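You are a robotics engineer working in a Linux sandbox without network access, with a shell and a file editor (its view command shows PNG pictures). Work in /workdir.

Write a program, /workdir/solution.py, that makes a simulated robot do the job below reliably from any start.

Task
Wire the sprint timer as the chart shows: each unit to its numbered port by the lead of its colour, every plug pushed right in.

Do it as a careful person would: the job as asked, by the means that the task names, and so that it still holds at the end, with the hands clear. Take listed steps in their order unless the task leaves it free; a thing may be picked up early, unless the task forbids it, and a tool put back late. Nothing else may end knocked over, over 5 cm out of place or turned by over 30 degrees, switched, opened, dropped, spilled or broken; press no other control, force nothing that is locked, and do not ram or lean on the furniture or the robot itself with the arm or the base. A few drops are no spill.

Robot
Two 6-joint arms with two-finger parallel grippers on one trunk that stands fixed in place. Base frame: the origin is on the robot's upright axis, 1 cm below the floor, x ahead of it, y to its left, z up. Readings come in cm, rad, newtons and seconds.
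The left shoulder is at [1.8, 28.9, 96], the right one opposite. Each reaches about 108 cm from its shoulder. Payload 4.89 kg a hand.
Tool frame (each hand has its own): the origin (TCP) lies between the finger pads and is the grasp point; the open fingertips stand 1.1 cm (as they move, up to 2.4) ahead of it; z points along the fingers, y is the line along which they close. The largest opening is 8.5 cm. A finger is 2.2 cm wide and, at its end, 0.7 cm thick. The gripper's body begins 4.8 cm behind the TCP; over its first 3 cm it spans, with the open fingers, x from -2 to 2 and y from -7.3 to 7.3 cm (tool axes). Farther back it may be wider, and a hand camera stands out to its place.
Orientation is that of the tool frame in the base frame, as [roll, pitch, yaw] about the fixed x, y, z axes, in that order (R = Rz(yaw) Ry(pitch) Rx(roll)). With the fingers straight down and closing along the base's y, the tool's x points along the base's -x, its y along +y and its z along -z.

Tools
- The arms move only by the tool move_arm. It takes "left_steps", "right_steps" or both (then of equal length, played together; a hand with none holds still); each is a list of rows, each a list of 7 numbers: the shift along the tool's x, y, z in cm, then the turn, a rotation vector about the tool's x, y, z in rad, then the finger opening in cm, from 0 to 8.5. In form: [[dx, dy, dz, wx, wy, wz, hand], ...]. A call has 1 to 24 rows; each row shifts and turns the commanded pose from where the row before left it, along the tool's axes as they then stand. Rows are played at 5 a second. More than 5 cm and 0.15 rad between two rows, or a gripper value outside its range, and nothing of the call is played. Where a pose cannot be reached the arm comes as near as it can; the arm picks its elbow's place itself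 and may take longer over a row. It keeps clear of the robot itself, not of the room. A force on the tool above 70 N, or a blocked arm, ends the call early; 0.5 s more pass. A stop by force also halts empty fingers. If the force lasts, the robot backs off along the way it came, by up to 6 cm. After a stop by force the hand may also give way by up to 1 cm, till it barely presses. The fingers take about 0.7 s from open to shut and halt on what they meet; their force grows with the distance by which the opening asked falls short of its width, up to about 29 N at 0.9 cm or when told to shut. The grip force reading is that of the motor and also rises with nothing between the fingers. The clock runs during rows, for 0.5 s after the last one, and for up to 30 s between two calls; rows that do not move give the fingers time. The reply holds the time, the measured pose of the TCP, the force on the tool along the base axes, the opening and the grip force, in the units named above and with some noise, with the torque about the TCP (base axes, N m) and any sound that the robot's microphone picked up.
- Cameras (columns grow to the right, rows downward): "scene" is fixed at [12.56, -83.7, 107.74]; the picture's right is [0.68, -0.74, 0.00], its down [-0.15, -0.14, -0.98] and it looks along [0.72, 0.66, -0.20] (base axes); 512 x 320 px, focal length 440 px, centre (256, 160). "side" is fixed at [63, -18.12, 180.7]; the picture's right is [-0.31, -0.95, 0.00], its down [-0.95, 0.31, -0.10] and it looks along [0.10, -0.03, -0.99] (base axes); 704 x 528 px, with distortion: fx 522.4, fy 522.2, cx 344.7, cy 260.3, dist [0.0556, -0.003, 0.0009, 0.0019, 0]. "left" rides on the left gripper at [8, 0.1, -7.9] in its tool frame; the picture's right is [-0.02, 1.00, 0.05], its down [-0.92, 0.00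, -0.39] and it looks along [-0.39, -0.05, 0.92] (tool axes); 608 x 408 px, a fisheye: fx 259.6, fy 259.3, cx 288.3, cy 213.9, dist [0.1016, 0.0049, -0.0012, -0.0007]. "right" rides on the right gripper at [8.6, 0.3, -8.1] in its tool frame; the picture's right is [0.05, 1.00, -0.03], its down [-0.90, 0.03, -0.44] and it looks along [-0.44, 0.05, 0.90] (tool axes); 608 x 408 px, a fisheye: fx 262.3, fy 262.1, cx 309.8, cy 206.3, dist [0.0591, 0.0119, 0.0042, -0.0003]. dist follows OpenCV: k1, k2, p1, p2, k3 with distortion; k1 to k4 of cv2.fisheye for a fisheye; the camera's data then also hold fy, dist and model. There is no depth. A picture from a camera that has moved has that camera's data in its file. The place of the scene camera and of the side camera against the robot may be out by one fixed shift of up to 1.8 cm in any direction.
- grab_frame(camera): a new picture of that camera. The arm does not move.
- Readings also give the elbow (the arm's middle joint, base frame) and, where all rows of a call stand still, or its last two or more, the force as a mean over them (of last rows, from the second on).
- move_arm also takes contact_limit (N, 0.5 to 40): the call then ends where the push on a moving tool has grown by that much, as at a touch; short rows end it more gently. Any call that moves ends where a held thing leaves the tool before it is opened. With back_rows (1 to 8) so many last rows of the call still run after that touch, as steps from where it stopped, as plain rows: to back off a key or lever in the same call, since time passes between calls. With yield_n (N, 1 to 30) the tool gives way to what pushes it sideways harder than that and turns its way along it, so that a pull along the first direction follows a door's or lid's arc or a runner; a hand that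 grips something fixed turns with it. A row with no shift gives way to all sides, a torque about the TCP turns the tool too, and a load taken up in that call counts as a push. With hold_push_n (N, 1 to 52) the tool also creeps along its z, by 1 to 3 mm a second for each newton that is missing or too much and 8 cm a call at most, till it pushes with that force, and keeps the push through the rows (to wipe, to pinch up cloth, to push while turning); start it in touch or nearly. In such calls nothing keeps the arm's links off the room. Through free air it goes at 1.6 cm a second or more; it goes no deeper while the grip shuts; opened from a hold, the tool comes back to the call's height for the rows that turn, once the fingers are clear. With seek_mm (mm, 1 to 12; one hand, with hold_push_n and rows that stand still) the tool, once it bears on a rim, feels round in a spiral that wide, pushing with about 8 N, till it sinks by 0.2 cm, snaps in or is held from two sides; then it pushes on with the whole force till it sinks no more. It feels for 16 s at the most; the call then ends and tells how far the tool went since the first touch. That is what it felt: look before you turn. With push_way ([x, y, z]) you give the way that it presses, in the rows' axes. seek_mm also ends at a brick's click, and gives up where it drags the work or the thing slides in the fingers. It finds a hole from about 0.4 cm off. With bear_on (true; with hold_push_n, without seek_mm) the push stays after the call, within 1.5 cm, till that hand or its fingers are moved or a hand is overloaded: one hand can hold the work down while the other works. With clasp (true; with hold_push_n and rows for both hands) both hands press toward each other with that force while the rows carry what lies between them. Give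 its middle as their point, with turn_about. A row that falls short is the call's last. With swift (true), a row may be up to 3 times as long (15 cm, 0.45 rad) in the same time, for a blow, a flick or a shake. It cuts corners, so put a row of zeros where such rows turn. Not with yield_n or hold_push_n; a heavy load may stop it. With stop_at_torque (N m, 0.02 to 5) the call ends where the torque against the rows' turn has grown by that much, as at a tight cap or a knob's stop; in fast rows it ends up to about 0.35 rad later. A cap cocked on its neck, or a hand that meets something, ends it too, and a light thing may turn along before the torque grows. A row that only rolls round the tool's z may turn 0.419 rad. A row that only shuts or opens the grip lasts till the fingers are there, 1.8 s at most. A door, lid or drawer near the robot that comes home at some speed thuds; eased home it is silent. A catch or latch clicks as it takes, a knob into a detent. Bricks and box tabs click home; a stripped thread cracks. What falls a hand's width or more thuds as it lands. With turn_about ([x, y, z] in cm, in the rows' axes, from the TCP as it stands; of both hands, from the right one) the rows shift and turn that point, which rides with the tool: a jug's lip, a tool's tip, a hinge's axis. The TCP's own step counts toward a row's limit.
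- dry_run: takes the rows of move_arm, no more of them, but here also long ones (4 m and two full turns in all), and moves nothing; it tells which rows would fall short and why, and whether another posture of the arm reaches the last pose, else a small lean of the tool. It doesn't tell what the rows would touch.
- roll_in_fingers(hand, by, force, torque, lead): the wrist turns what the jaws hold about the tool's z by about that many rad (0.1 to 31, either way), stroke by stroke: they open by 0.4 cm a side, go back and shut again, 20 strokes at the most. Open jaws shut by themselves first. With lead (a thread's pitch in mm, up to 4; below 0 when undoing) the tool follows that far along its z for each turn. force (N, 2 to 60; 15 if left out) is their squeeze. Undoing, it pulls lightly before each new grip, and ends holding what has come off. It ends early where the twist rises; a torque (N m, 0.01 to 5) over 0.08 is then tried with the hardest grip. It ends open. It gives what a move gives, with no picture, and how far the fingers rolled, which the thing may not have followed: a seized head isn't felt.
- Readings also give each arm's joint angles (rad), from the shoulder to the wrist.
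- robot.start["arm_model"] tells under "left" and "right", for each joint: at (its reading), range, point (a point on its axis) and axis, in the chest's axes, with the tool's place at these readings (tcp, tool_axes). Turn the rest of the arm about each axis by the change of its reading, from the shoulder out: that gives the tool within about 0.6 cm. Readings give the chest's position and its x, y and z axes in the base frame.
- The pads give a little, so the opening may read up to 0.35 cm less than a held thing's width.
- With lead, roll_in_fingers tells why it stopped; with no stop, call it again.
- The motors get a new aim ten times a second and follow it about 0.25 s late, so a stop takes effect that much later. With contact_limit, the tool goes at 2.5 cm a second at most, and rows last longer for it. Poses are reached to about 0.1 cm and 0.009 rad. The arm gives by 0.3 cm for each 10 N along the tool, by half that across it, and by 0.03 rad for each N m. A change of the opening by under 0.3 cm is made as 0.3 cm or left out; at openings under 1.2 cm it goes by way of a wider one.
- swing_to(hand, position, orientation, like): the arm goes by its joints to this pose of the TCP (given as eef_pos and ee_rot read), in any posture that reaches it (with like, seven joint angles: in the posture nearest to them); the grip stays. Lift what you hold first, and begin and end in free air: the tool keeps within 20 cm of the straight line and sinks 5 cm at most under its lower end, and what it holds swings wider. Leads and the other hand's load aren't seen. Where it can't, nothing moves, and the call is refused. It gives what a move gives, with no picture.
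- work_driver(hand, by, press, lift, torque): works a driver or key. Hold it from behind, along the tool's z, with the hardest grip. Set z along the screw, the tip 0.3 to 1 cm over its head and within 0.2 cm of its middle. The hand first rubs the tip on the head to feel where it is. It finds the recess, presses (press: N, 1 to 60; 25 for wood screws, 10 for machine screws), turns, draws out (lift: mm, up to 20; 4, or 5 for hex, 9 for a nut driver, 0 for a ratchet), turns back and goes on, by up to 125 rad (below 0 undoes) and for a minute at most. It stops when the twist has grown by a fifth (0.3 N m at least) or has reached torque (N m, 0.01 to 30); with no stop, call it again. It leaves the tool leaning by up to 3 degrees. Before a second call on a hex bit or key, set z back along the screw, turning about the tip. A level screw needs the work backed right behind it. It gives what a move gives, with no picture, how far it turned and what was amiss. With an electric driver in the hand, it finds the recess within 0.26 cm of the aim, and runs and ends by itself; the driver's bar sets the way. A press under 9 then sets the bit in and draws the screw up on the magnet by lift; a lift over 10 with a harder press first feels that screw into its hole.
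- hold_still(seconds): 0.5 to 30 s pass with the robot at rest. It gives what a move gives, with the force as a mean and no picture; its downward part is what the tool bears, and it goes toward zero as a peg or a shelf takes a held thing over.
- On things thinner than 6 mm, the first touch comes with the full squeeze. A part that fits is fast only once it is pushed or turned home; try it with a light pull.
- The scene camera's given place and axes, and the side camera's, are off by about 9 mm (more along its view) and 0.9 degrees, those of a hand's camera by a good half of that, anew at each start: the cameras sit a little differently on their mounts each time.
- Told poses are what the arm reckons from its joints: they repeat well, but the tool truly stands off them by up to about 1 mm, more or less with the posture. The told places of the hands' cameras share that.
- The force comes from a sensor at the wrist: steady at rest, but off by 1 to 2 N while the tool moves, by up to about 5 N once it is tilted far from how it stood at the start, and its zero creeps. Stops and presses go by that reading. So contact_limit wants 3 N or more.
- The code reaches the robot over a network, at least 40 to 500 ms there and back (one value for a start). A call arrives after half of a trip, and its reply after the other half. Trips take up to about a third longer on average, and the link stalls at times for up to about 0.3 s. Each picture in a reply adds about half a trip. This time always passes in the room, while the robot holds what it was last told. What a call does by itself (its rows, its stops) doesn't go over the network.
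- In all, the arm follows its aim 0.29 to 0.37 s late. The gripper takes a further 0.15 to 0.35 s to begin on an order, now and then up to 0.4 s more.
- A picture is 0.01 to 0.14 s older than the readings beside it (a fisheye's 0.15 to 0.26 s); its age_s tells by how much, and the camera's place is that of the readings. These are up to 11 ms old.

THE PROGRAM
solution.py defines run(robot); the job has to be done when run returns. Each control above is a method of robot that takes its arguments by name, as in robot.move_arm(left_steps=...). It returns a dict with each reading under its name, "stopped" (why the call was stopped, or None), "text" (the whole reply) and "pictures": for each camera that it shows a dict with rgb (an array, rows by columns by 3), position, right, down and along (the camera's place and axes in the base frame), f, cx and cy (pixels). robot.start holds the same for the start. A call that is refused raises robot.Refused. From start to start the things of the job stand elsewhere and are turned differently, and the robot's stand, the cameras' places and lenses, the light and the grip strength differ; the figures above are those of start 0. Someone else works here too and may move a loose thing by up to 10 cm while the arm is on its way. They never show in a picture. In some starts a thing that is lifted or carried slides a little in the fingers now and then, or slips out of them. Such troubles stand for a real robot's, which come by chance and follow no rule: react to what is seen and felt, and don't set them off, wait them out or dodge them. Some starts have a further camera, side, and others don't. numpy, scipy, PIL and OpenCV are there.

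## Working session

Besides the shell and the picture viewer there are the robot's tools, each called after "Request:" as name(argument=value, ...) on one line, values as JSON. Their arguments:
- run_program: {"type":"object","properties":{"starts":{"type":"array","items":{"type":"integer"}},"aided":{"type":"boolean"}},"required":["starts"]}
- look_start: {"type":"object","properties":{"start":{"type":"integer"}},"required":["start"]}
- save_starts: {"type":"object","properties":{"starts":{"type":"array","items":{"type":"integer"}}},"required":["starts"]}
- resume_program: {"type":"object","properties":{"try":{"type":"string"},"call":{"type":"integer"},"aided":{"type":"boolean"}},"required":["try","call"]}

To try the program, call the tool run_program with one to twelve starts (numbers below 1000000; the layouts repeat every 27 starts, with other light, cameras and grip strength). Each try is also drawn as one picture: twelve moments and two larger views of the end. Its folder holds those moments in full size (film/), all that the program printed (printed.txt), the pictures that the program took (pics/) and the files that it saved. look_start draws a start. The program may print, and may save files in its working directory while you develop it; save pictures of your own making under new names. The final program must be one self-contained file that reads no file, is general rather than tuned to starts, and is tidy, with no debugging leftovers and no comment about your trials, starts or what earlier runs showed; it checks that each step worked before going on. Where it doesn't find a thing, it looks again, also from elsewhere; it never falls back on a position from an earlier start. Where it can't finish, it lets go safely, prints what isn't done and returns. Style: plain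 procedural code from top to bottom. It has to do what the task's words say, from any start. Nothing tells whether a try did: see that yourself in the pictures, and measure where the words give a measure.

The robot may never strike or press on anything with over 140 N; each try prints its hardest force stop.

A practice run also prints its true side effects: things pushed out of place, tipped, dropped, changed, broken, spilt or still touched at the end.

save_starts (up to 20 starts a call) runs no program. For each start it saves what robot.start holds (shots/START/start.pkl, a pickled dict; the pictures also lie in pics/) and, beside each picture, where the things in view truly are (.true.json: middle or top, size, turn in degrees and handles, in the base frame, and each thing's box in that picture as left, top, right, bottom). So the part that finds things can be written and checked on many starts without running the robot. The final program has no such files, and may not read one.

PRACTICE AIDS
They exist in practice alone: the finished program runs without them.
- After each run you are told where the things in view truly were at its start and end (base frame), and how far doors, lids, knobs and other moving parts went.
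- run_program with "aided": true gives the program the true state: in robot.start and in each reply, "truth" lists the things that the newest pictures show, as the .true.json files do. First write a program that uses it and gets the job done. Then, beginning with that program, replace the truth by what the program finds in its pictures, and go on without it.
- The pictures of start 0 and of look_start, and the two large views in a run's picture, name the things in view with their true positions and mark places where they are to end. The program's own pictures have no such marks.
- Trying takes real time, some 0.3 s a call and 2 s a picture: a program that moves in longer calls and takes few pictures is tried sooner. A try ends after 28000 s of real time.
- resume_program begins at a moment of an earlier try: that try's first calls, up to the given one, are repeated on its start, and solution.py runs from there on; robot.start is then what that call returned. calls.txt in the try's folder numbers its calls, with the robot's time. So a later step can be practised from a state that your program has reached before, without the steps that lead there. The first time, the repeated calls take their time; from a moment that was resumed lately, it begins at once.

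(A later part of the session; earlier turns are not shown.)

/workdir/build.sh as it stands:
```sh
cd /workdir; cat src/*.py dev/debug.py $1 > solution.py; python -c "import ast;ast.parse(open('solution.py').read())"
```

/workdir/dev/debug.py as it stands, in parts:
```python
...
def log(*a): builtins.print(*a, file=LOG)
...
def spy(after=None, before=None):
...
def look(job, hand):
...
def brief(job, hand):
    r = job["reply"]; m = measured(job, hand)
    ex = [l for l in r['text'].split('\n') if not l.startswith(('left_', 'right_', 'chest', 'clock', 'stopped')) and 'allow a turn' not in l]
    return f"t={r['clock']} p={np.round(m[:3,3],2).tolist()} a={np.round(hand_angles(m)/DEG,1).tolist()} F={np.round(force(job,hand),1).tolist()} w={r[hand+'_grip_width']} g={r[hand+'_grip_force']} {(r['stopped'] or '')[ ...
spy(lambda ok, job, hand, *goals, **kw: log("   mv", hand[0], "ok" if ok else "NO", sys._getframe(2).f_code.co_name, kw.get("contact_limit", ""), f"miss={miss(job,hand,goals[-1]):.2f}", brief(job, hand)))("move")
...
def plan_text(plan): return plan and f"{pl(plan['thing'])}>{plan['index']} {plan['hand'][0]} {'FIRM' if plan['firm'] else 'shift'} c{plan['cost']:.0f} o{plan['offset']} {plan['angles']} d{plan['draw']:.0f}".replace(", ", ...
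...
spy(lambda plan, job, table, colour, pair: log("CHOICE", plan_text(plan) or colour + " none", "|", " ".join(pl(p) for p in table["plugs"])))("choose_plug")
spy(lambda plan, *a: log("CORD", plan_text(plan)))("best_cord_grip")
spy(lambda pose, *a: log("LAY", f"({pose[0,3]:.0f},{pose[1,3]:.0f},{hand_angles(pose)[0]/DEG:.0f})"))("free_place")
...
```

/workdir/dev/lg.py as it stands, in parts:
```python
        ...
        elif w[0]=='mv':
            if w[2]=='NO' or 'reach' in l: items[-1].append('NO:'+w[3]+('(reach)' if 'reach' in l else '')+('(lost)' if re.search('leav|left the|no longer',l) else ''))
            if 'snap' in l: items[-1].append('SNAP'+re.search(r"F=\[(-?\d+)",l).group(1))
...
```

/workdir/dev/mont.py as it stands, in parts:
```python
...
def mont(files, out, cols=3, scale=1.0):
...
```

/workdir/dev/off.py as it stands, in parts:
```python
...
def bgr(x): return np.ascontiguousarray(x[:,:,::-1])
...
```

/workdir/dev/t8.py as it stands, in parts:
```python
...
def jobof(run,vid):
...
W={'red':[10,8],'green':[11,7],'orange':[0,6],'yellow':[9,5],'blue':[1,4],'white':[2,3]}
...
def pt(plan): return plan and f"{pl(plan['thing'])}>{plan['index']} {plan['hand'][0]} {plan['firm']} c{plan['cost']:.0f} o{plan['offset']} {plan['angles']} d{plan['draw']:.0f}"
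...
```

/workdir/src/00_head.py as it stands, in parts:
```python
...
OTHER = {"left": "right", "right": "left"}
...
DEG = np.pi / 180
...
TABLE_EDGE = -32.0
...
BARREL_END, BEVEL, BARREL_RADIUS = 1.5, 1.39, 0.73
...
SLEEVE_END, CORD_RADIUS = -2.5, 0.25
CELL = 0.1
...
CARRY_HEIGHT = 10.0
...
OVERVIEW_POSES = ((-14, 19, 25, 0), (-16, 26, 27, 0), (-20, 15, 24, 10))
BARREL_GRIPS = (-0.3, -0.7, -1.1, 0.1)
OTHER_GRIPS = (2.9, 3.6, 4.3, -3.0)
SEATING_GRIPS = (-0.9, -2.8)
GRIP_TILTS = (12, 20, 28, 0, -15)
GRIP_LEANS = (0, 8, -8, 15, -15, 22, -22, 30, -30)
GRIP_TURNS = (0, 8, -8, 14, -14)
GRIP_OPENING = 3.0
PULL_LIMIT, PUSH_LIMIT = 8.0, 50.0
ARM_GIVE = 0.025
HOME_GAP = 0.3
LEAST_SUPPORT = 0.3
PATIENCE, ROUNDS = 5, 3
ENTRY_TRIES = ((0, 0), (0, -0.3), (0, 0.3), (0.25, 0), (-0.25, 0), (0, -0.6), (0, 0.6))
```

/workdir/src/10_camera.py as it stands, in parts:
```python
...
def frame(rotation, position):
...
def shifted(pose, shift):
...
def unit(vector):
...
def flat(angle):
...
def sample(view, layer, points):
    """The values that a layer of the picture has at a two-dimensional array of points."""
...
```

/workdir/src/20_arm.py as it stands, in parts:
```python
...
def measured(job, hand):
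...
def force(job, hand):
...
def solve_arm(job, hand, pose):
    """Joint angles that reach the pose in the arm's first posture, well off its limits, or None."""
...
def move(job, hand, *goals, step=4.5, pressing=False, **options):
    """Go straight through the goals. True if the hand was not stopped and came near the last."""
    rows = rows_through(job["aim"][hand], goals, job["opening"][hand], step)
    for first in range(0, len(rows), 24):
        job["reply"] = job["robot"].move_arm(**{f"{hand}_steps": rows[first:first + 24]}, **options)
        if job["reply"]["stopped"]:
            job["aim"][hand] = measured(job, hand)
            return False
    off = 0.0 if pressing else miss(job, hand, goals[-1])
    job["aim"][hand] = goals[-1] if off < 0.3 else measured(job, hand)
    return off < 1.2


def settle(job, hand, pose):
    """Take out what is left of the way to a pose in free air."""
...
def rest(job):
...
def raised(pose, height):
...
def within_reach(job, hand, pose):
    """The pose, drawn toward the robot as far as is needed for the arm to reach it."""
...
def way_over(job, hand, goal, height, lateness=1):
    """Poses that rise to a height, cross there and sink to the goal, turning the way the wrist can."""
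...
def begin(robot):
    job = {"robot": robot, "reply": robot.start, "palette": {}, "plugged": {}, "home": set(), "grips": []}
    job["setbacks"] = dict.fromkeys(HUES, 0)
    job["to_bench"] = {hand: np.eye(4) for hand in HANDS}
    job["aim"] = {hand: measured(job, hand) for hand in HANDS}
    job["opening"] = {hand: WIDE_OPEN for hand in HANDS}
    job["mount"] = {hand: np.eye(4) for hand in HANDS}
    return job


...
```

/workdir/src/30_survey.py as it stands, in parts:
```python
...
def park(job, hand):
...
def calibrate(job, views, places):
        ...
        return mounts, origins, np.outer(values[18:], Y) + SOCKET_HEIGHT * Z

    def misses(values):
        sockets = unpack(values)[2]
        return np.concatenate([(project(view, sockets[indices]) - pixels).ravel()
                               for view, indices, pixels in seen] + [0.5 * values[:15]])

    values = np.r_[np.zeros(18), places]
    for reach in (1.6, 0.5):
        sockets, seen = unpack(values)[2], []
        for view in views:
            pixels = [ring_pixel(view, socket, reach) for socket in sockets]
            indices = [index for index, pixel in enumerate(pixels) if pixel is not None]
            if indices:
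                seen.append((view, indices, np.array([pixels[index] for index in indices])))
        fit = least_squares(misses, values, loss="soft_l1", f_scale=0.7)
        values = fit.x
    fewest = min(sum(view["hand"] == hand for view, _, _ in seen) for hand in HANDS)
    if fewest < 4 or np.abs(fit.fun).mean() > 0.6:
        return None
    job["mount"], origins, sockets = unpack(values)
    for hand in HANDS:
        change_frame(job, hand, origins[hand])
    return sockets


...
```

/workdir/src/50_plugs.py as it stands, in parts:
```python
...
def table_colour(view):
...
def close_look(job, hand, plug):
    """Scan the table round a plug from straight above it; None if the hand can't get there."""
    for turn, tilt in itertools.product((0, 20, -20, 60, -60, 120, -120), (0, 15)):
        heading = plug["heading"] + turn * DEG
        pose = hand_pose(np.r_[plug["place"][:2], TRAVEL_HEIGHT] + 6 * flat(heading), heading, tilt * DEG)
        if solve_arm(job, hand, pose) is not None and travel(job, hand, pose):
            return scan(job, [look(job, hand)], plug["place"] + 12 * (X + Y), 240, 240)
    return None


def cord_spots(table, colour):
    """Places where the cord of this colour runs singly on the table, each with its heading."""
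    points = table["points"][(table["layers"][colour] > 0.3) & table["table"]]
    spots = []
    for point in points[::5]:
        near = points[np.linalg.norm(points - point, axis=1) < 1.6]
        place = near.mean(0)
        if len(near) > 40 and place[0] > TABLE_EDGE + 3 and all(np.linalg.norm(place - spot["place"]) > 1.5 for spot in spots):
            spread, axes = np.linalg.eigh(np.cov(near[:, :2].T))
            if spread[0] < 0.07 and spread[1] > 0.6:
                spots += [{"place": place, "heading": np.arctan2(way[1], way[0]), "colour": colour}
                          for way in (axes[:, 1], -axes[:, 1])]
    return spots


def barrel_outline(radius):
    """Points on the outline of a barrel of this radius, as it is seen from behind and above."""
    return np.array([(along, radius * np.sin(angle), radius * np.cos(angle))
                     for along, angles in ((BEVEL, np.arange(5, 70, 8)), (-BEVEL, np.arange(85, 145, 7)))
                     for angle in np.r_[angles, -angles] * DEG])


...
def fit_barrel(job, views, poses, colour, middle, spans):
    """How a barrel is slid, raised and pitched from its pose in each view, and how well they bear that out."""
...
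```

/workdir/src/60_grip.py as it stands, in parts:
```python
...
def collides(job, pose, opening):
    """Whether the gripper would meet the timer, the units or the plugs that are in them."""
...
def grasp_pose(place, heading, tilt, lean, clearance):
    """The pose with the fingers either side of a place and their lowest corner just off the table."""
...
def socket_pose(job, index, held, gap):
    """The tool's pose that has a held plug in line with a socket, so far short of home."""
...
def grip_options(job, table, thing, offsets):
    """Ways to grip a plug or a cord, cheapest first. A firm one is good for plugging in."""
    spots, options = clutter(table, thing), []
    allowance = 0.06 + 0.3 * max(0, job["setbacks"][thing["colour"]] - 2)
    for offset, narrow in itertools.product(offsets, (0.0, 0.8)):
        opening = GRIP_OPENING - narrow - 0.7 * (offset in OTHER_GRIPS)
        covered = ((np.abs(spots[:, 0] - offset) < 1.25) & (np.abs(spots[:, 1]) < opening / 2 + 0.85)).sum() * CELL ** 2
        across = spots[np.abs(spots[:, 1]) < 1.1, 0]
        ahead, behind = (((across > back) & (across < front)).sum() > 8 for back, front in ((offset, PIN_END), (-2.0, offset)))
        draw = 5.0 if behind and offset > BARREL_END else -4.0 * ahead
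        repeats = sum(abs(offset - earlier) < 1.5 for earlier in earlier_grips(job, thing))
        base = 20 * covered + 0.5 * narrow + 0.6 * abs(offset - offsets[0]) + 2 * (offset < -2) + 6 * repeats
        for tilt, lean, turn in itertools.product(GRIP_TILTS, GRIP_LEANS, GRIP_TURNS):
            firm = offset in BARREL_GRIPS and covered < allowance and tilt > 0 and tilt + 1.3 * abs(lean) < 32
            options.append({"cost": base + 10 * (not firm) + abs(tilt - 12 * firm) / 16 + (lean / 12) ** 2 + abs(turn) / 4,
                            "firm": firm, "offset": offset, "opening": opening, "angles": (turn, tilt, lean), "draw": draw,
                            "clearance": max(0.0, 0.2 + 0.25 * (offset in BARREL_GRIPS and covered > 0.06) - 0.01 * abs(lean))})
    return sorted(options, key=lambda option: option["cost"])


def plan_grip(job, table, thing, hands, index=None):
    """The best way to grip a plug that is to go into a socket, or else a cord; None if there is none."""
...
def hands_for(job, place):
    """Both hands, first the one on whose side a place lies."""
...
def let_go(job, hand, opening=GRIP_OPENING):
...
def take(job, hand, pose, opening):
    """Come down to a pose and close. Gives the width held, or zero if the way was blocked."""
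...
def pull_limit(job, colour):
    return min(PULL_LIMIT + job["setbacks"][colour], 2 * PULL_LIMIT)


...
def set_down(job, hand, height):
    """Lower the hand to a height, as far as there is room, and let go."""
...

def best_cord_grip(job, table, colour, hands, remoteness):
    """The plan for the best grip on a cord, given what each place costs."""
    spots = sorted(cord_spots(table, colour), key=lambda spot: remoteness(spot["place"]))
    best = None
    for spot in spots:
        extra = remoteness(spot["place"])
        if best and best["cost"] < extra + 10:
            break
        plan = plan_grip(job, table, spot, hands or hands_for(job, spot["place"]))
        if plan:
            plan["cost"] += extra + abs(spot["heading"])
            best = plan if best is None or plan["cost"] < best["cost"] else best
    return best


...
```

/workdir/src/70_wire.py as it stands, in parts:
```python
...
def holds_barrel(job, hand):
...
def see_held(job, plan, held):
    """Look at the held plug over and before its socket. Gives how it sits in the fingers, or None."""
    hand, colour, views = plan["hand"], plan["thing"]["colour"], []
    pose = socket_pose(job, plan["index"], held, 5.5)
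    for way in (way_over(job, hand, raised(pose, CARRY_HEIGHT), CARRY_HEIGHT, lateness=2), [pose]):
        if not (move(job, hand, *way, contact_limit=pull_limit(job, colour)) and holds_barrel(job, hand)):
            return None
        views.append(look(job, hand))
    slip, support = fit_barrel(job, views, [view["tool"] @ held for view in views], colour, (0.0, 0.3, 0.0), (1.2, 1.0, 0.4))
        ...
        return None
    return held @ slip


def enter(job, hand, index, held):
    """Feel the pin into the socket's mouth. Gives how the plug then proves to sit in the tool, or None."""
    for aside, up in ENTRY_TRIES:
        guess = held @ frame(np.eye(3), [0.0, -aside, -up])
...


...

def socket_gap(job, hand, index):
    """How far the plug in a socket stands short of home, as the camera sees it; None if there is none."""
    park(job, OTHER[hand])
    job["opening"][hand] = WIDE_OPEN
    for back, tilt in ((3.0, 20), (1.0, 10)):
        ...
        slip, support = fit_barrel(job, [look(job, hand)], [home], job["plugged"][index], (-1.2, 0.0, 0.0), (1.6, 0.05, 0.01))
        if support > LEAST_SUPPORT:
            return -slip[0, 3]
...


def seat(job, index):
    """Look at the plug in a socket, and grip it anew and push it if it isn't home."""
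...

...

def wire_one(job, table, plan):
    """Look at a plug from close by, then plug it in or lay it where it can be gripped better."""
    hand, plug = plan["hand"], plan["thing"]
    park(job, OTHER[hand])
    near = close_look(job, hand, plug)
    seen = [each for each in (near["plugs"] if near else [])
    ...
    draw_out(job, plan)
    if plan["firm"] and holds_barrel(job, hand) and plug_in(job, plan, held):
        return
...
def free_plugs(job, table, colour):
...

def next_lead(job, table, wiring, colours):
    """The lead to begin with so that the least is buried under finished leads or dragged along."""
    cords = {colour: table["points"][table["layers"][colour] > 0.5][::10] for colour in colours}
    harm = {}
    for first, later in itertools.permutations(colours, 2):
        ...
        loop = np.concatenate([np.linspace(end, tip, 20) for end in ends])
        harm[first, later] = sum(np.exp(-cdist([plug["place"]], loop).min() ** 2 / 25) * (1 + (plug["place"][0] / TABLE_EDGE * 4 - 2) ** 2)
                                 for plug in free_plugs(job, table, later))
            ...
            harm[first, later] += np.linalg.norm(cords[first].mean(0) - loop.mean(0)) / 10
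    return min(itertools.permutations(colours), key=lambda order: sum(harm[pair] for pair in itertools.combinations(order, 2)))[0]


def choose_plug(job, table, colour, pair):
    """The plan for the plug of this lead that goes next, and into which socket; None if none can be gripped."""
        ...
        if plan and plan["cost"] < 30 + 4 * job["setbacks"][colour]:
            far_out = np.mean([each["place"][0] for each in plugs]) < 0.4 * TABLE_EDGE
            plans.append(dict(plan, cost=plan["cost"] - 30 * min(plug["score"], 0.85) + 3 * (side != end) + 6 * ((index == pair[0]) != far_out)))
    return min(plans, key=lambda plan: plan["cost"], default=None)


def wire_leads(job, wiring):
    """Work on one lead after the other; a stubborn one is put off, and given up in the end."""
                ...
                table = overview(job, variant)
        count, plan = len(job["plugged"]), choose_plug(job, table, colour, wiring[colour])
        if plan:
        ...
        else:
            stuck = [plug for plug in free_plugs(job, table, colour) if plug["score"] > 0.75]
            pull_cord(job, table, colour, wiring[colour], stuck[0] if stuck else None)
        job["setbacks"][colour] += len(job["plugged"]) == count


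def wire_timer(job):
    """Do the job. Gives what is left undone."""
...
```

```bash
cd /workdir && grep -n seek dev/e5.py | cut -c1-220; python - <<'EOF'
def sub(p,*pairs):
    s=open(p).read()
    for a,b in pairs:
        if isinstance(a,tuple):
            i=s.index(a[0]); j=s.index(a[1],i) if a[1] else len(s); s=s[:i]+b+s[j:]
        else:
            assert s.count(a)==1,(p,a,s.count(a)); s=s.replace(a,b)
    open(p,'w').write(s)
import inspect
open('dev/ed.py','w').write('''def sub(p,*pairs):
    p='/workdir/'+p; s=open(p).read()
    for a,b in pairs:
        if isinstance(a,tuple):
            i=s.index(a[0]); j=s.index(a[1],i) if a[1] else len(s); s=s[:i]+b+s[j:]
        else:
            assert s.count(a)==1,(p,a,s.count(a)); s=s.replace(a,b)
    open(p,'w').write(s)
''')
sub('src/30_survey.py',
('''for view, indices, pixels in seen] + [0.5 * values[:15]])''','''for view, indices, pixels in seen] + [0.5 * values[:15], 0.1 * (values[18:] - places)])'''),
('''    for reach in (1.6, 0.5):
''','''    spacing = np.sort(np.abs(places - places[:, None]))[:, 1]
    for reaches in (0.38 * spacing, 0.38 * spacing, np.full(len(places), 0.5)):
'''),
("for socket in sockets]\n            indices","for socket, reach in zip(sockets, reaches)]\n            indices"),
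('''    if fewest < 4 or np.abs''','''    if fewest < 4 or len({index for _, indices, _ in seen for index in indices}) < len(places) or np.abs'''))
sub('src/20_arm.py',
('''        if job["reply"]["stopped"]:
            job["aim"]''','''        job["snaps"] += "heard: snap" in job["reply"]["text"]
        if job["reply"]["stopped"]:
            job["aim"]'''),
('"grips": []}','"grips": [], "snaps": 0}'))
sub('src/50_plugs.py',(('def cord_spots','def barrel_outline'),'''def follow_cord(table, colour, start, heading, length, width):
    """Trace a cord from near a place, a cm at a time. Gives the spots where it shows, each with its distance."""
    layer, corner = cv2.GaussianBlur(table["layers"][colour], (0, 0), 1.5), table["points"][0, 0]
    paths = (start + np.outer(np.arange(-width, width, 0.2), flat(heading + np.pi / 2)))[:, None]
    headings, gains = np.full(len(paths), heading), np.zeros((len(paths), 1))
    for _ in range(length):
        parents, turns = (each.ravel() for each in np.meshgrid(np.arange(len(paths)), np.linspace(-0.7, 0.7, 9)))
        headings = headings[parents] + turns
        ends = paths[parents, -1] + np.outer(np.cos(headings), X) + np.outer(np.sin(headings), Y)
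        shown = np.tanh(2.5 * ndimage.map_coordinates(layer, (corner - ends).T[:2] / CELL, order=1))
        fresh = np.linalg.norm(paths[parents] - ends[:, None], axis=2).min(1) > 0.7
        gains = np.c_[gains[parents], shown * fresh - turns ** 2 - 0.3]
        order = np.argsort(-gains.sum(1))
        distinct = np.unique(np.round(np.c_[ends, 2 * headings][order] / 0.4), axis=0, return_index=True)[1]
        keep = order[np.sort(distinct)[:400]]
        paths, headings, gains = np.hstack([paths[parents], ends[:, None]])[keep], headings[keep], gains[keep]
    ways = np.gradient(paths[0], axis=0)
    return [{"place": paths[0, step], "heading": np.arctan2(way[1], way[0]), "colour": colour, "distance": step}
            for step in range(np.argmax(np.cumsum(gains[0]))) for way in (ways[step], -ways[step])
            if gains[0, step] > 0.1 and paths[0, step, 0] > TABLE_EDGE + 2]


'''))
sub('src/60_grip.py',
('''            firm = offset in BARREL_GRIPS''','''            if abs(lean) > 22 and (tilt or offset not in BARREL_GRIPS):
                continue
            firm = offset in BARREL_GRIPS'''),
(('def best_cord_grip',None),'''def best_cord_grip(job, table, spots, hands, distance):
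    """The plan for the best grip on a cord, near a distance along it; None if there is none."""
    best = None
    for spot in sorted(spots, key=lambda spot: abs(spot["distance"] - distance)):
        extra = 0.6 * abs(spot["distance"] - distance)
        if best and best["cost"] < extra + 10:
            break
        plan = plan_grip(job, table, spot, hands or hands_for(job, spot["place"]))
        if plan:
            plan["cost"] += extra + abs(spot["heading"])
            best = plan if best is None or plan["cost"] < best["cost"] else best
    return best


def pull_cord(job, table, colour, plug):
    """Bring out by its cord a plug that can't be gripped, or else one that is hidden or hangs off the table."""
    anchors = [job["sockets"][index] * Y + BARREL_RADIUS * Z for index, name in job["plugged"].items() if name == colour]
    spots = []
    if plug:
        spots = follow_cord(table, colour, plug["place"] + SLEEVE_END * flat(plug["heading"]), plug["heading"] + np.pi, 22, 0.3)
    elif anchors:
        spots = follow_cord(table, colour, anchors[0] - 2 * X, np.pi, 54, 3.0)
    plan = best_cord_grip(job, table, spots, None, 3 if plug else 48)
    if plan is None:
        return False
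    hand, spot = plan["hand"], plan["thing"]
    job["grips"].append((colour, spot["place"], 0.0))
    near = close_look(job, hand, spot)
    if near:
        spots = follow_cord(near, colour, spot["place"] - 3 * flat(spot["heading"]), spot["heading"], 7, 1.2)
        plan = best_cord_grip(job, near, spots, [hand], 3) or plan
    if 0.1 < take(job, hand, plan["pose"], plan["opening"]) < 0.8:
        start = plan["pose"][:3, 3]
        if plug:
            end = start + 9 * unit(spot["place"] - plug["place"])
            end[0] = np.clip(end[0], TABLE_EDGE + 6, -14 - spot["distance"] / 2)
            places = [start + Z, end + Z]
        else:
            side = np.sign(anchors[0][1]) * (-1) ** (job["setbacks"][colour] // 2)
            places = [start + 4 * Z, anchors[0] + [-6.0, 0.0, 25.0], anchors[0] + [-9.0, 20 * side, CARRY_HEIGHT]]
        for place in places:
            move(job, hand, within_reach(job, hand, frame(plan["pose"][:3, :3], place)), contact_limit=pull_limit(job, colour))
    set_down(job, hand, plan["pose"][2, 3] + 0.5)
    return True
'''),
("min(PULL_LIMIT + job[\"setbacks\"][colour], 2 * PULL_LIMIT)","PULL_LIMIT + job[\"setbacks\"][colour] / 2"))
sub('src/50_plugs.py',('''get there."""
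    for turn''','''get there."""
    park(job, OTHER[hand])
    for turn'''))
sub('src/70_wire.py',
(('    for way in (way_over(job, hand, raised','def socket_gap'),'''    for way in (way_over(job, hand, raised(pose, CARRY_HEIGHT + 2), CARRY_HEIGHT, lateness=2), [pose]):
        if not (move(job, hand, *way, contact_limit=pull_limit(job, colour)) and holds_barrel(job, hand)):
            return None
        views.append(look(job, hand))
    for middle, spans, least in (((0.0, 0.3, 0.0), (1.2, 1.0, 0.4), 0.72), ((0.0, 0.0, 0.0), (1.2, 0.0, 0.0), 0.35)):
        slip, support = fit_barrel(job, views, [view["tool"] @ held for view in views], colour, middle, spans)
        if support > least:
            pose = socket_pose(job, plan["index"], held @ slip, 1.2)
            return None if collides(job, pose, 2 * BARREL_RADIUS) or solve_arm(job, hand, pose) is None else held @ slip
    return None


def enter(job, hand, home):
    """Put the pin into the socket's mouth, feeling round for it if it meets the rim. True if it went in."""
    move(job, hand, shifted(home, -3.7 * X), step=0.5)
    settle(job, hand, shifted(home, -3.7 * X))
    if not move(job, hand, shifted(home, -2.2 * X), step=0.12, contact_limit=6):
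        touch = measured(job, hand)
        move(job, hand, *[job["aim"][hand]] * 3, hold_push_n=20, seek_mm=7, push_way=touch[0, :3].tolist())
        if measured(job, hand)[0, 3] < min(touch[0, 3] + 0.6, home[0, 3] - 2.0):
            move(job, hand, shifted(job["aim"][hand], -2 * X), step=0.5)
            return False
    return holds_barrel(job, hand)


def push_home(job, hand, depth):
    """Push the tool on to a depth, and past it while the arm gives, till the plug snaps in."""
    start, snaps, push = job["aim"][hand], job["snaps"], 0.0
    for beyond in np.arange(-0.3, 2.5, 0.3):
        if not move(job, hand, shifted(start, max(0.0, depth + beyond - start[0, 3]) * X), step=0.25, pressing=True):
            return
        push = max(0.0, -force(job, hand)[0])
        if job["snaps"] > snaps or push > PUSH_LIMIT or measured(job, hand)[0, 3] > depth + 0.35:
            break
    move(job, hand, shifted(job["aim"][hand], -ARM_GIVE * push * X), pressing=True)


'''),
("if support > LEAST_SUPPORT:","if support > 0.62:"),
(('def seat(','def wire_one'),'''def seating_grip(job, index, offset):
    """The hand that grips the plug in a socket at a place along it, and its pose with the plug at home."""
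    socket = job["sockets"][index]
    drop = (socket[2] - BARREL_RADIUS) * Z
    grips = [(hand, shifted(grasp_pose(socket + (offset - BARREL_END) * X - drop, 0.0, tilt * DEG, 0.0, 0.0), drop))
             for tilt in GRIP_TILTS[:3] for hand in hands_for(job, socket)]
    return next((each for each in grips if solve_arm(job, each[0], shifted(each[1], 1.5 * X)) is not None), grips[0])


def seat(job, index):
    """Look at the plug in a socket; if it isn't home, grip it anew and push it in."""
    gap = socket_gap(job, seating_grip(job, index, 0.0)[0], index)
    for offset in SEATING_GRIPS:
        if gap is None or gap < HOME_GAP and index in job["home"]:
            break
        (hand, home), snaps = seating_grip(job, index, offset), job["snaps"]
        if take(job, hand, shifted(home, -max(gap, 0.0) * X), GRIP_OPENING) > 0.2:
            push_home(job, hand, home[0, 3] + 0.3)
        let_go(job, hand)
        job["home"] = job["home"] | {index} if job["snaps"] > snaps else job["home"] - {index}
        gap = socket_gap(job, hand, index)
    job["home"] = job["home"] | {index} if gap is not None and gap < HOME_GAP else job["home"] - {index}
    if gap is None:
        del job["plugged"][index]


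def plug_in(job, plan, held):
    """Carry the held plug to its socket, push it in and let go. False if it didn't get in."""
    hand, index = plan["hand"], plan["index"]
    for _ in range(2):
        seen = see_held(job, plan, held)
        if seen is None:
            return False
        home, snaps = socket_pose(job, index, seen, 0.0), job["snaps"]
        if enter(job, hand, home):
            if job["snaps"] == snaps:
                push_home(job, hand, home[0, 3])
            let_go(job, hand)
            job["plugged"][index] = plan["thing"]["colour"]
            if job["snaps"] > snaps:
                job["home"].add(index)
            else:
                seat(job, index)
            return True
    return False


'''),
('''    park(job, OTHER[hand])
    near = close_look''','''    near = close_look'''),
(('        harm[first, later] = sum(','    return min(itertools.perm'),'''        harm[first, later] = sum(np.exp(-cdist([plug["place"]], loop).min() ** 2 / 25) * np.interp(plug["place"][0], (-12, -3), (1, 4))
                                 for plug in free_plugs(job, table, later))
        harm[first, later] += sum((cdist([plug["place"]], cords[later]) < 2).any() for plug in free_plugs(job, table, first))
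        harm[first, later] += np.interp(cords[later][:, 0].min(initial=0.0) - TABLE_EDGE, (1, 6), (4, 0))
        if (cdist(cords[first], cords[later]) < 0.8).any():
            harm[first, later] += np.linalg.norm(cords[first].mean(0) - loop.mean(0)) / 4
'''),
('''    cords = {colour: table["points"][table["layers"][colour] > 0.5][::10] for colour in colours}
''','''    cords = {colour: lead_points(table, colour) for colour in colours}
'''),
('''def next_lead(''','''def lead_points(table, colour):
    """Points all along a lead, without specks that only look like it."""
    labels = ndimage.label((table["layers"][colour] > 0.3) & table["table"] & (table["points"][..., 0] > TABLE_EDGE))[0]
    return table["points"][(labels > 0) & (np.bincount(labels.ravel())[labels] > 200)][::10]


def next_lead('''),
(('            far_out = ','    return min(plans'),'''            far_out = np.mean([each["place"][0] for each in plugs]) < 0.4 * TABLE_EDGE
            shut_in = any(np.linalg.norm((each["place"] - job["sockets"][index])[:2] / (12, 6)) < 1 for each in plugs if each is not plug)
            plan["cost"] += 3 * (side != end) + 5 * ((index == pair[0]) != far_out) + 6 * shut_in
            plan["cost"] -= 30 * min(plug["score"], 0.85) + 5 * max(0.0, plug["place"][0] + 9)
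            plans.append(plan)
'''),
('''            pull_cord(job, table, colour, wiring[colour], stuck[0] if stuck else None)
''','''            if not pull_cord(job, table, colour, stuck[0] if stuck else None):
                job["setbacks"][colour] += 2
'''),
('plug["score"] > 0.75]','plug["score"] > 0.7]'))
sub('src/00_head.py',("(-0.3, -0.7, -1.1, 0.1)","(-0.3, -0.7, 0.1)"),("22, -22, 30, -30","22, -22, 27, -27"),("LEAST_SUPPORT = 0.3\n",""),("HOME_GAP = 0.3","HOME_GAP = 0.16"),
(("ENTRY_TRIES",None),""))
sub('dev/debug.py',('g={r[hand+\'_grip_force\']} {(r[\'stopped\'] or \'\')[:150]}','g={r[hand+\'_grip_force\']} {(r[\'stopped\'] or \'\')[25:130]}'))
EOF
grep -h -o "heard: [a-z ,;]*" runs/0*/log.txt | sort | uniq -c; grep -h GAP runs/010*/log.txt | awk -F'[ ,]' '{print $2,$5}' | sort -n | tr '\n' ' '
cat > dev/t10.py <<'EOF'
from t8 import *
ims=[]
for run,vid,col in (('010_start22',22,'white'),('010_start22',120,'white'),('009_start2',37,'green'),('009_start2',94,'green'),('009_start2',94,'orange'),('010_start4',46,'white')):
    job,table=jobof(run,vid); pts=table['points']; t=time.time()
    im=[np.clip(sample(v,'rgb',pts)/table_colour(v)*130,0,255).astype(np.uint8) for v in table['views']]; im=bgr(np.hstack([im[0][:,:620],im[1][:,620:]]))
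    a=[job['sockets'][i]*Y+0.73*Z for i,c in job['plugged'].items() if c==col][0]
    sets=[(follow_cord(table,col,a-2*X,np.pi,54,3.0),(255,0,255),2)]
    for p in [p for p in table['plugs'] if p['colour']==col and p['score']>0.7][:1]: sets.append((follow_cord(table,col,p['place']+SLEEVE_END*flat(p['heading']),p['heading']+np.pi,22,0.3),(255,255,0),5))
    for sp,c,r in sets:
        for s in sp: q=(pts[0,0]-s['place'])/CELL; cv2.circle(im,(int(q[1]),int(q[0])),r,c,1)
        print(run,vid,len(sp)//2,pt(best_cord_grip(job,table,sp,None,48 if r==2 else 3)),round(time.time()-t,1))
    ims.append(im[:,400:1050])
mont(ims,'/tmp/a.png',3,0.9)
for run in sorted(glob.glob('../runs/009*')+glob.glob('../runs/010*')):
    run=run[8:]; vid=int([l for l in open(f'../runs/{run}/log.txt') if 'overview' in l][0].split()[1])
    job,table=jobof(run,vid); order=[]; rest=list(W)
    while rest: c=next_lead(job,table,W,rest); order.append(c); rest.remove(c)
    print(run,' '.join(order),'|',pt(choose_plug(job,table,'white',W['white'])),'|',pt(choose_plug(job,table,'blue',W['blue'])))
EOF
cd dev; python t10.py
```

```text
29:            job['reply'] = robot.move_arm(left_steps=[[0]*7]*3, hold_push_n=25, seek_mm=7, push_way=[float(v) for v in I[:3,:3].T @ flat(h)])
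    115 heard: snap
      1 heard: thud
      1 heard: thud, thud, thud, thud
-1.09 s0.89 -1.04 s0.91 -0.93 s0.95 -0.40 s0.76 -0.29 s0.91 -0.08 s0.84 -0.03 s0.81 -0.03 s0.84 -0.03 s0.85 -0.03 s0.86 -0.03 s0.87 -0.03 s0.87 0.00 s0.74 0.00 s0.76 0.00 s0.77 0.00 s0.77 0.00 s0.78 0.00 s0.78 0.00 s0.78 0.00 s0.79 0.00 s0.81 0.00 s0.81 0.00 s0.82 0.00 s0.83 0.00 s0.83 0.00 s0.83 0.00 s0.83 0.00 s0.83 0.00 s0.84 0.00 s0.84 0.00 s0.84 0.00 s0.84 0.00 s0.84 0.00 s0.84 0.00 s0.85 0.00 s0.86 0.00 s0.87 0.00 s0.87 0.00 s0.87 0.00 s0.87 0.00 s0.87 0.00 s0.87 0.00 s0.88 0.00 s0.88 0.00 s0.88 0.00 s0.88 0.00 s0.89 0.00 s0.89 0.00 s0.90 0.00 s0.90 0.00 s0.90 0.00 s0.90 0.00 s0.91 0.00 s0.91 0.00 s0.92 0.00 s0.92 0.00 s0.92 0.00 s0.92 0.00 s0.93 0.00 s0.93 0.00 s0.93 0.00 s0.94 0.00 s0.95 0.00 s0.96 0.03 s0.75 0.03 s0.77 0.03 s0.80 0.03 s0.84 0.03 s0.85 0.03 s0.85 0.03 s0.85 0.03 s0.88 0.03 s0.88 0.03 s0.93 0.03 s0.94 0.05 s0.91 0.11 s0.40 0.11 s0.40 0.11 s0.40 0.11 s0.40 0.11 s0.41 0.11 s0.41 0.11 s0.42 0.13 s0.42 010_start22 22 52 white(-4,-20,71)s0.00>None r False c13 o0.0 (0, 0, -15) d-0 3.4
010_start22 22 21 white(-3,-14,80)s0.00>None r False c16 o0.0 (0, 12, -22) d-4 7.3
010_start22 120 39 white(-5,-20,66)s0.00>None r False c14 o0.0 (0, 0, -15) d-0 2.5
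009_start2 37 27 green(-29,-2,25)s0.00>None r False c22 o0.0 (0, 0, 0) d-4 0.6
009_start2 94 23 green(-6,5,-5)s0.00>None l False c37 o0.0 (0, 0, 0) d-0 3.3
009_start2 94 46 orange(-21,-8,-20)s0.00>None r False c10 o0.0 (0, 0, 0) d-0 0.7
009_start2 94 20 orange(-8,-9,24)s0.00>None r False c12 o0.0 (0, 0, 0) d-4 1.6
010_start4 46 44 white(-16,-25,71)s0.00>None r False c13 o0.0 (0, 0, 0) d-4 2.1
010_start4 46 20 white(-10,-17,33)s0.00>None l False c11 o0.0 (0, 0, 0) d-4 2.4
009_start16 orange white blue red green yellow | white(-3,-5,93)s0.91>3 l False c-39 o-0.3 (0, 0, -27) d-0 | blue(-3,5,-96)s0.98>4 l False c-40 o-0.3 (0, -15, 22) d-0
009_start2 green white red orange blue yellow | white(-5,-3,87)s0.96>3 r True c-40 o-0.3 (-8, 12, -15) d-0 | blue(-5,16,-57)s0.99>4 l True c-46 o-0.7 (0, 20, 8) d-0
009_start23 blue red green orange yellow white | white(-4,-17,96)s1.03>3 r False c-34 o-0.3 (0, 0, -15) d-0 | blue(-3,10,-102)s0.96>4 l False c-41 o-0.3 (0, -15, 22) d-0
009_start9 green white yellow red orange blue | white(-3,-4,81)s0.94>3 r False c-38 o-0.3 (0, 12, -22) d-0 | blue(-16,6,-108)s1.00>1 r True c-26 o-0.3 (0, 12, 0) d-0
010_start0 orange yellow red green white blue | white(-5,-8,111)s1.04>2 r False c-28 o-0.3 (0, 0, -15) d-4 | blue(-4,17,-72)s1.00>4 r True c-47 o-0.3 (0, 12, 15) d-0
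010_start1 green white blue orange yellow red | white(-5,-8,66)s1.02>2 r True c-40 o-0.3 (0, 12, -15) d-0 | blue(-3,16,-87)s0.95>4 r False c-41 o-0.3 (0, 0, 27) d-0
010_start2 green white red orange blue yellow | white(-5,-3,84)s0.97>3 r True c-40 o-0.3 (-8, 12, -15) d-0 | blue(-5,16,-57)s0.99>4 l True c-46 o-0.7 (0, 20, 8) d-0
010_start20 white green blue yellow red orange | white(-4,-11,126)s1.04>2 r False c-31 o-0.3 (0, 0, -15) d-0 | blue(-6,1,-78)s0.96>4 r True c-39 o-0.3 (0, 12, 15) d-0
010_start22 orange green white blue yellow red | white(-3,-8,84)s0.97>2 r False c-36 o-0.3 (8, 0, -27) d-0 | blue(-5,17,-87)s1.01>4 r True c-43 o-0.3 (14, 12, 15) d-0
010_start4 green red yellow orange white blue | white(-3,-9,90)s1.01>2 l False c-35 o-0.3 (0, 0, -22) d-0 | blue(-5,14,-66)s1.02>4 l True c-46 o-0.3 (0, 12, 15) d-0
```

View /tmp/a.png

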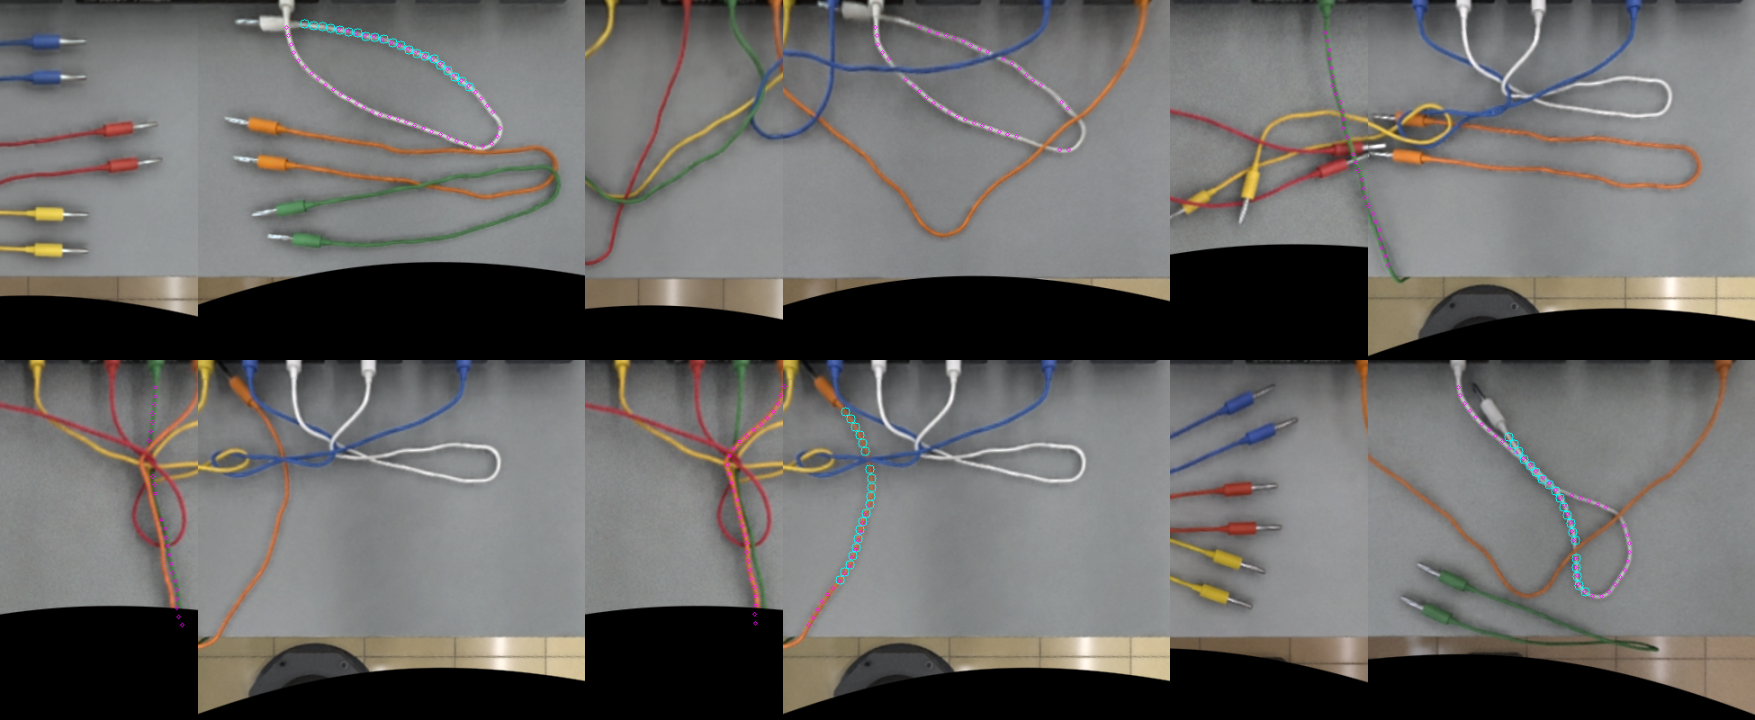

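```bash
cd /workdir/dev && python - <<'EOF'
from ed import sub
sub('src/60_grip.py',('''        spots = follow_cord(table, colour, anchors[0] - 2 * X, np.pi, 54, 3.0)
''','''        spots = [spot for spot in follow_cord(table, colour, anchors[0] - 2 * X, np.pi, 54, 3.0) if spot["distance"] > 15]
'''),("if 0.1 < take(job, hand, plan[\"pose\"], plan[\"opening\"]) < 0.8:","if take(job, hand, plan[\"pose\"], plan[\"opening\"]) > 0.1:"))
sub('src/70_wire.py',
('''    hand, plug = plan["hand"], plan["thing"]
    near''','''    hand, plug, its_turn = plan["hand"], plan["thing"], not plan.get("early")
    near'''),
('''    if plan["firm"] and holds_barrel''','''    if its_turn and plan["firm"] and holds_barrel'''),
('''def choose_plug(''','''def shuts_in(job, index, plug):
    """Whether a plug in this socket would stand over a lying plug."""
    return np.linalg.norm((plug["place"] - job["sockets"][index] + 2 * X)[:2]) < 6


def clear_way(job, table, wiring, colour):
    """The plan to move away another lead's plug that this lead would shut in, if there is one."""
    for other in [name for name in wiring if name != colour and job["setbacks"][name] < 3]:
        for plug in sorted(free_plugs(job, table, other), key=lambda plug: -plug["place"][0]):
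            if plug["score"] > 0.8 and any(shuts_in(job, index, plug) for index in wiring[colour] if index not in job["plugged"]):
                plan = plan_grip(job, table, plug, hands_for(job, plug["place"]), wiring[other][1])
                if plan:
                    return dict(plan, early=True)
    return None


def choose_plug('''),
('''any(np.linalg.norm((each["place"] - job["sockets"][index])[:2] / (12, 6)) < 1 for''','''any(shuts_in(job, index, each) for'''),
(('        count, plan = len','def wire_timer'),'''        count = len(job["plugged"])
        plan = clear_way(job, table, wiring, colour) or choose_plug(job, table, colour, wiring[colour])
        if plan:
            wire_one(job, table, plan)
            job["setbacks"][plan["thing"]["colour"]] += len(job["plugged"]) == count
        else:
            stuck = [plug for plug in free_plugs(job, table, colour) if plug["score"] > 0.7]
            job["setbacks"][colour] += 1 if pull_cord(job, table, colour, stuck[0] if stuck else None) else 3


'''))
sub('dev/debug.py',('spy(lambda plan, *a: log("CORD"','spy(lambda plan, *a: plan and log("CHOICE", plan_text(plan), "|\\nEARLY"))("clear_way")\nspy(lambda plan, *a: log("CORD"'))
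sub('dev/lg.py',("+('(lost)'","+('(seek%s)'%re.search(r'touch: \\[(.*?),',l).group(1) if 'first touch:' in l else '')+('(lost)'"))
EOF
cd .. && sh build.sh && python -m pyflakes solution.py 2>&1 | head
```

```text
python3.13: No module named pyflakes
```

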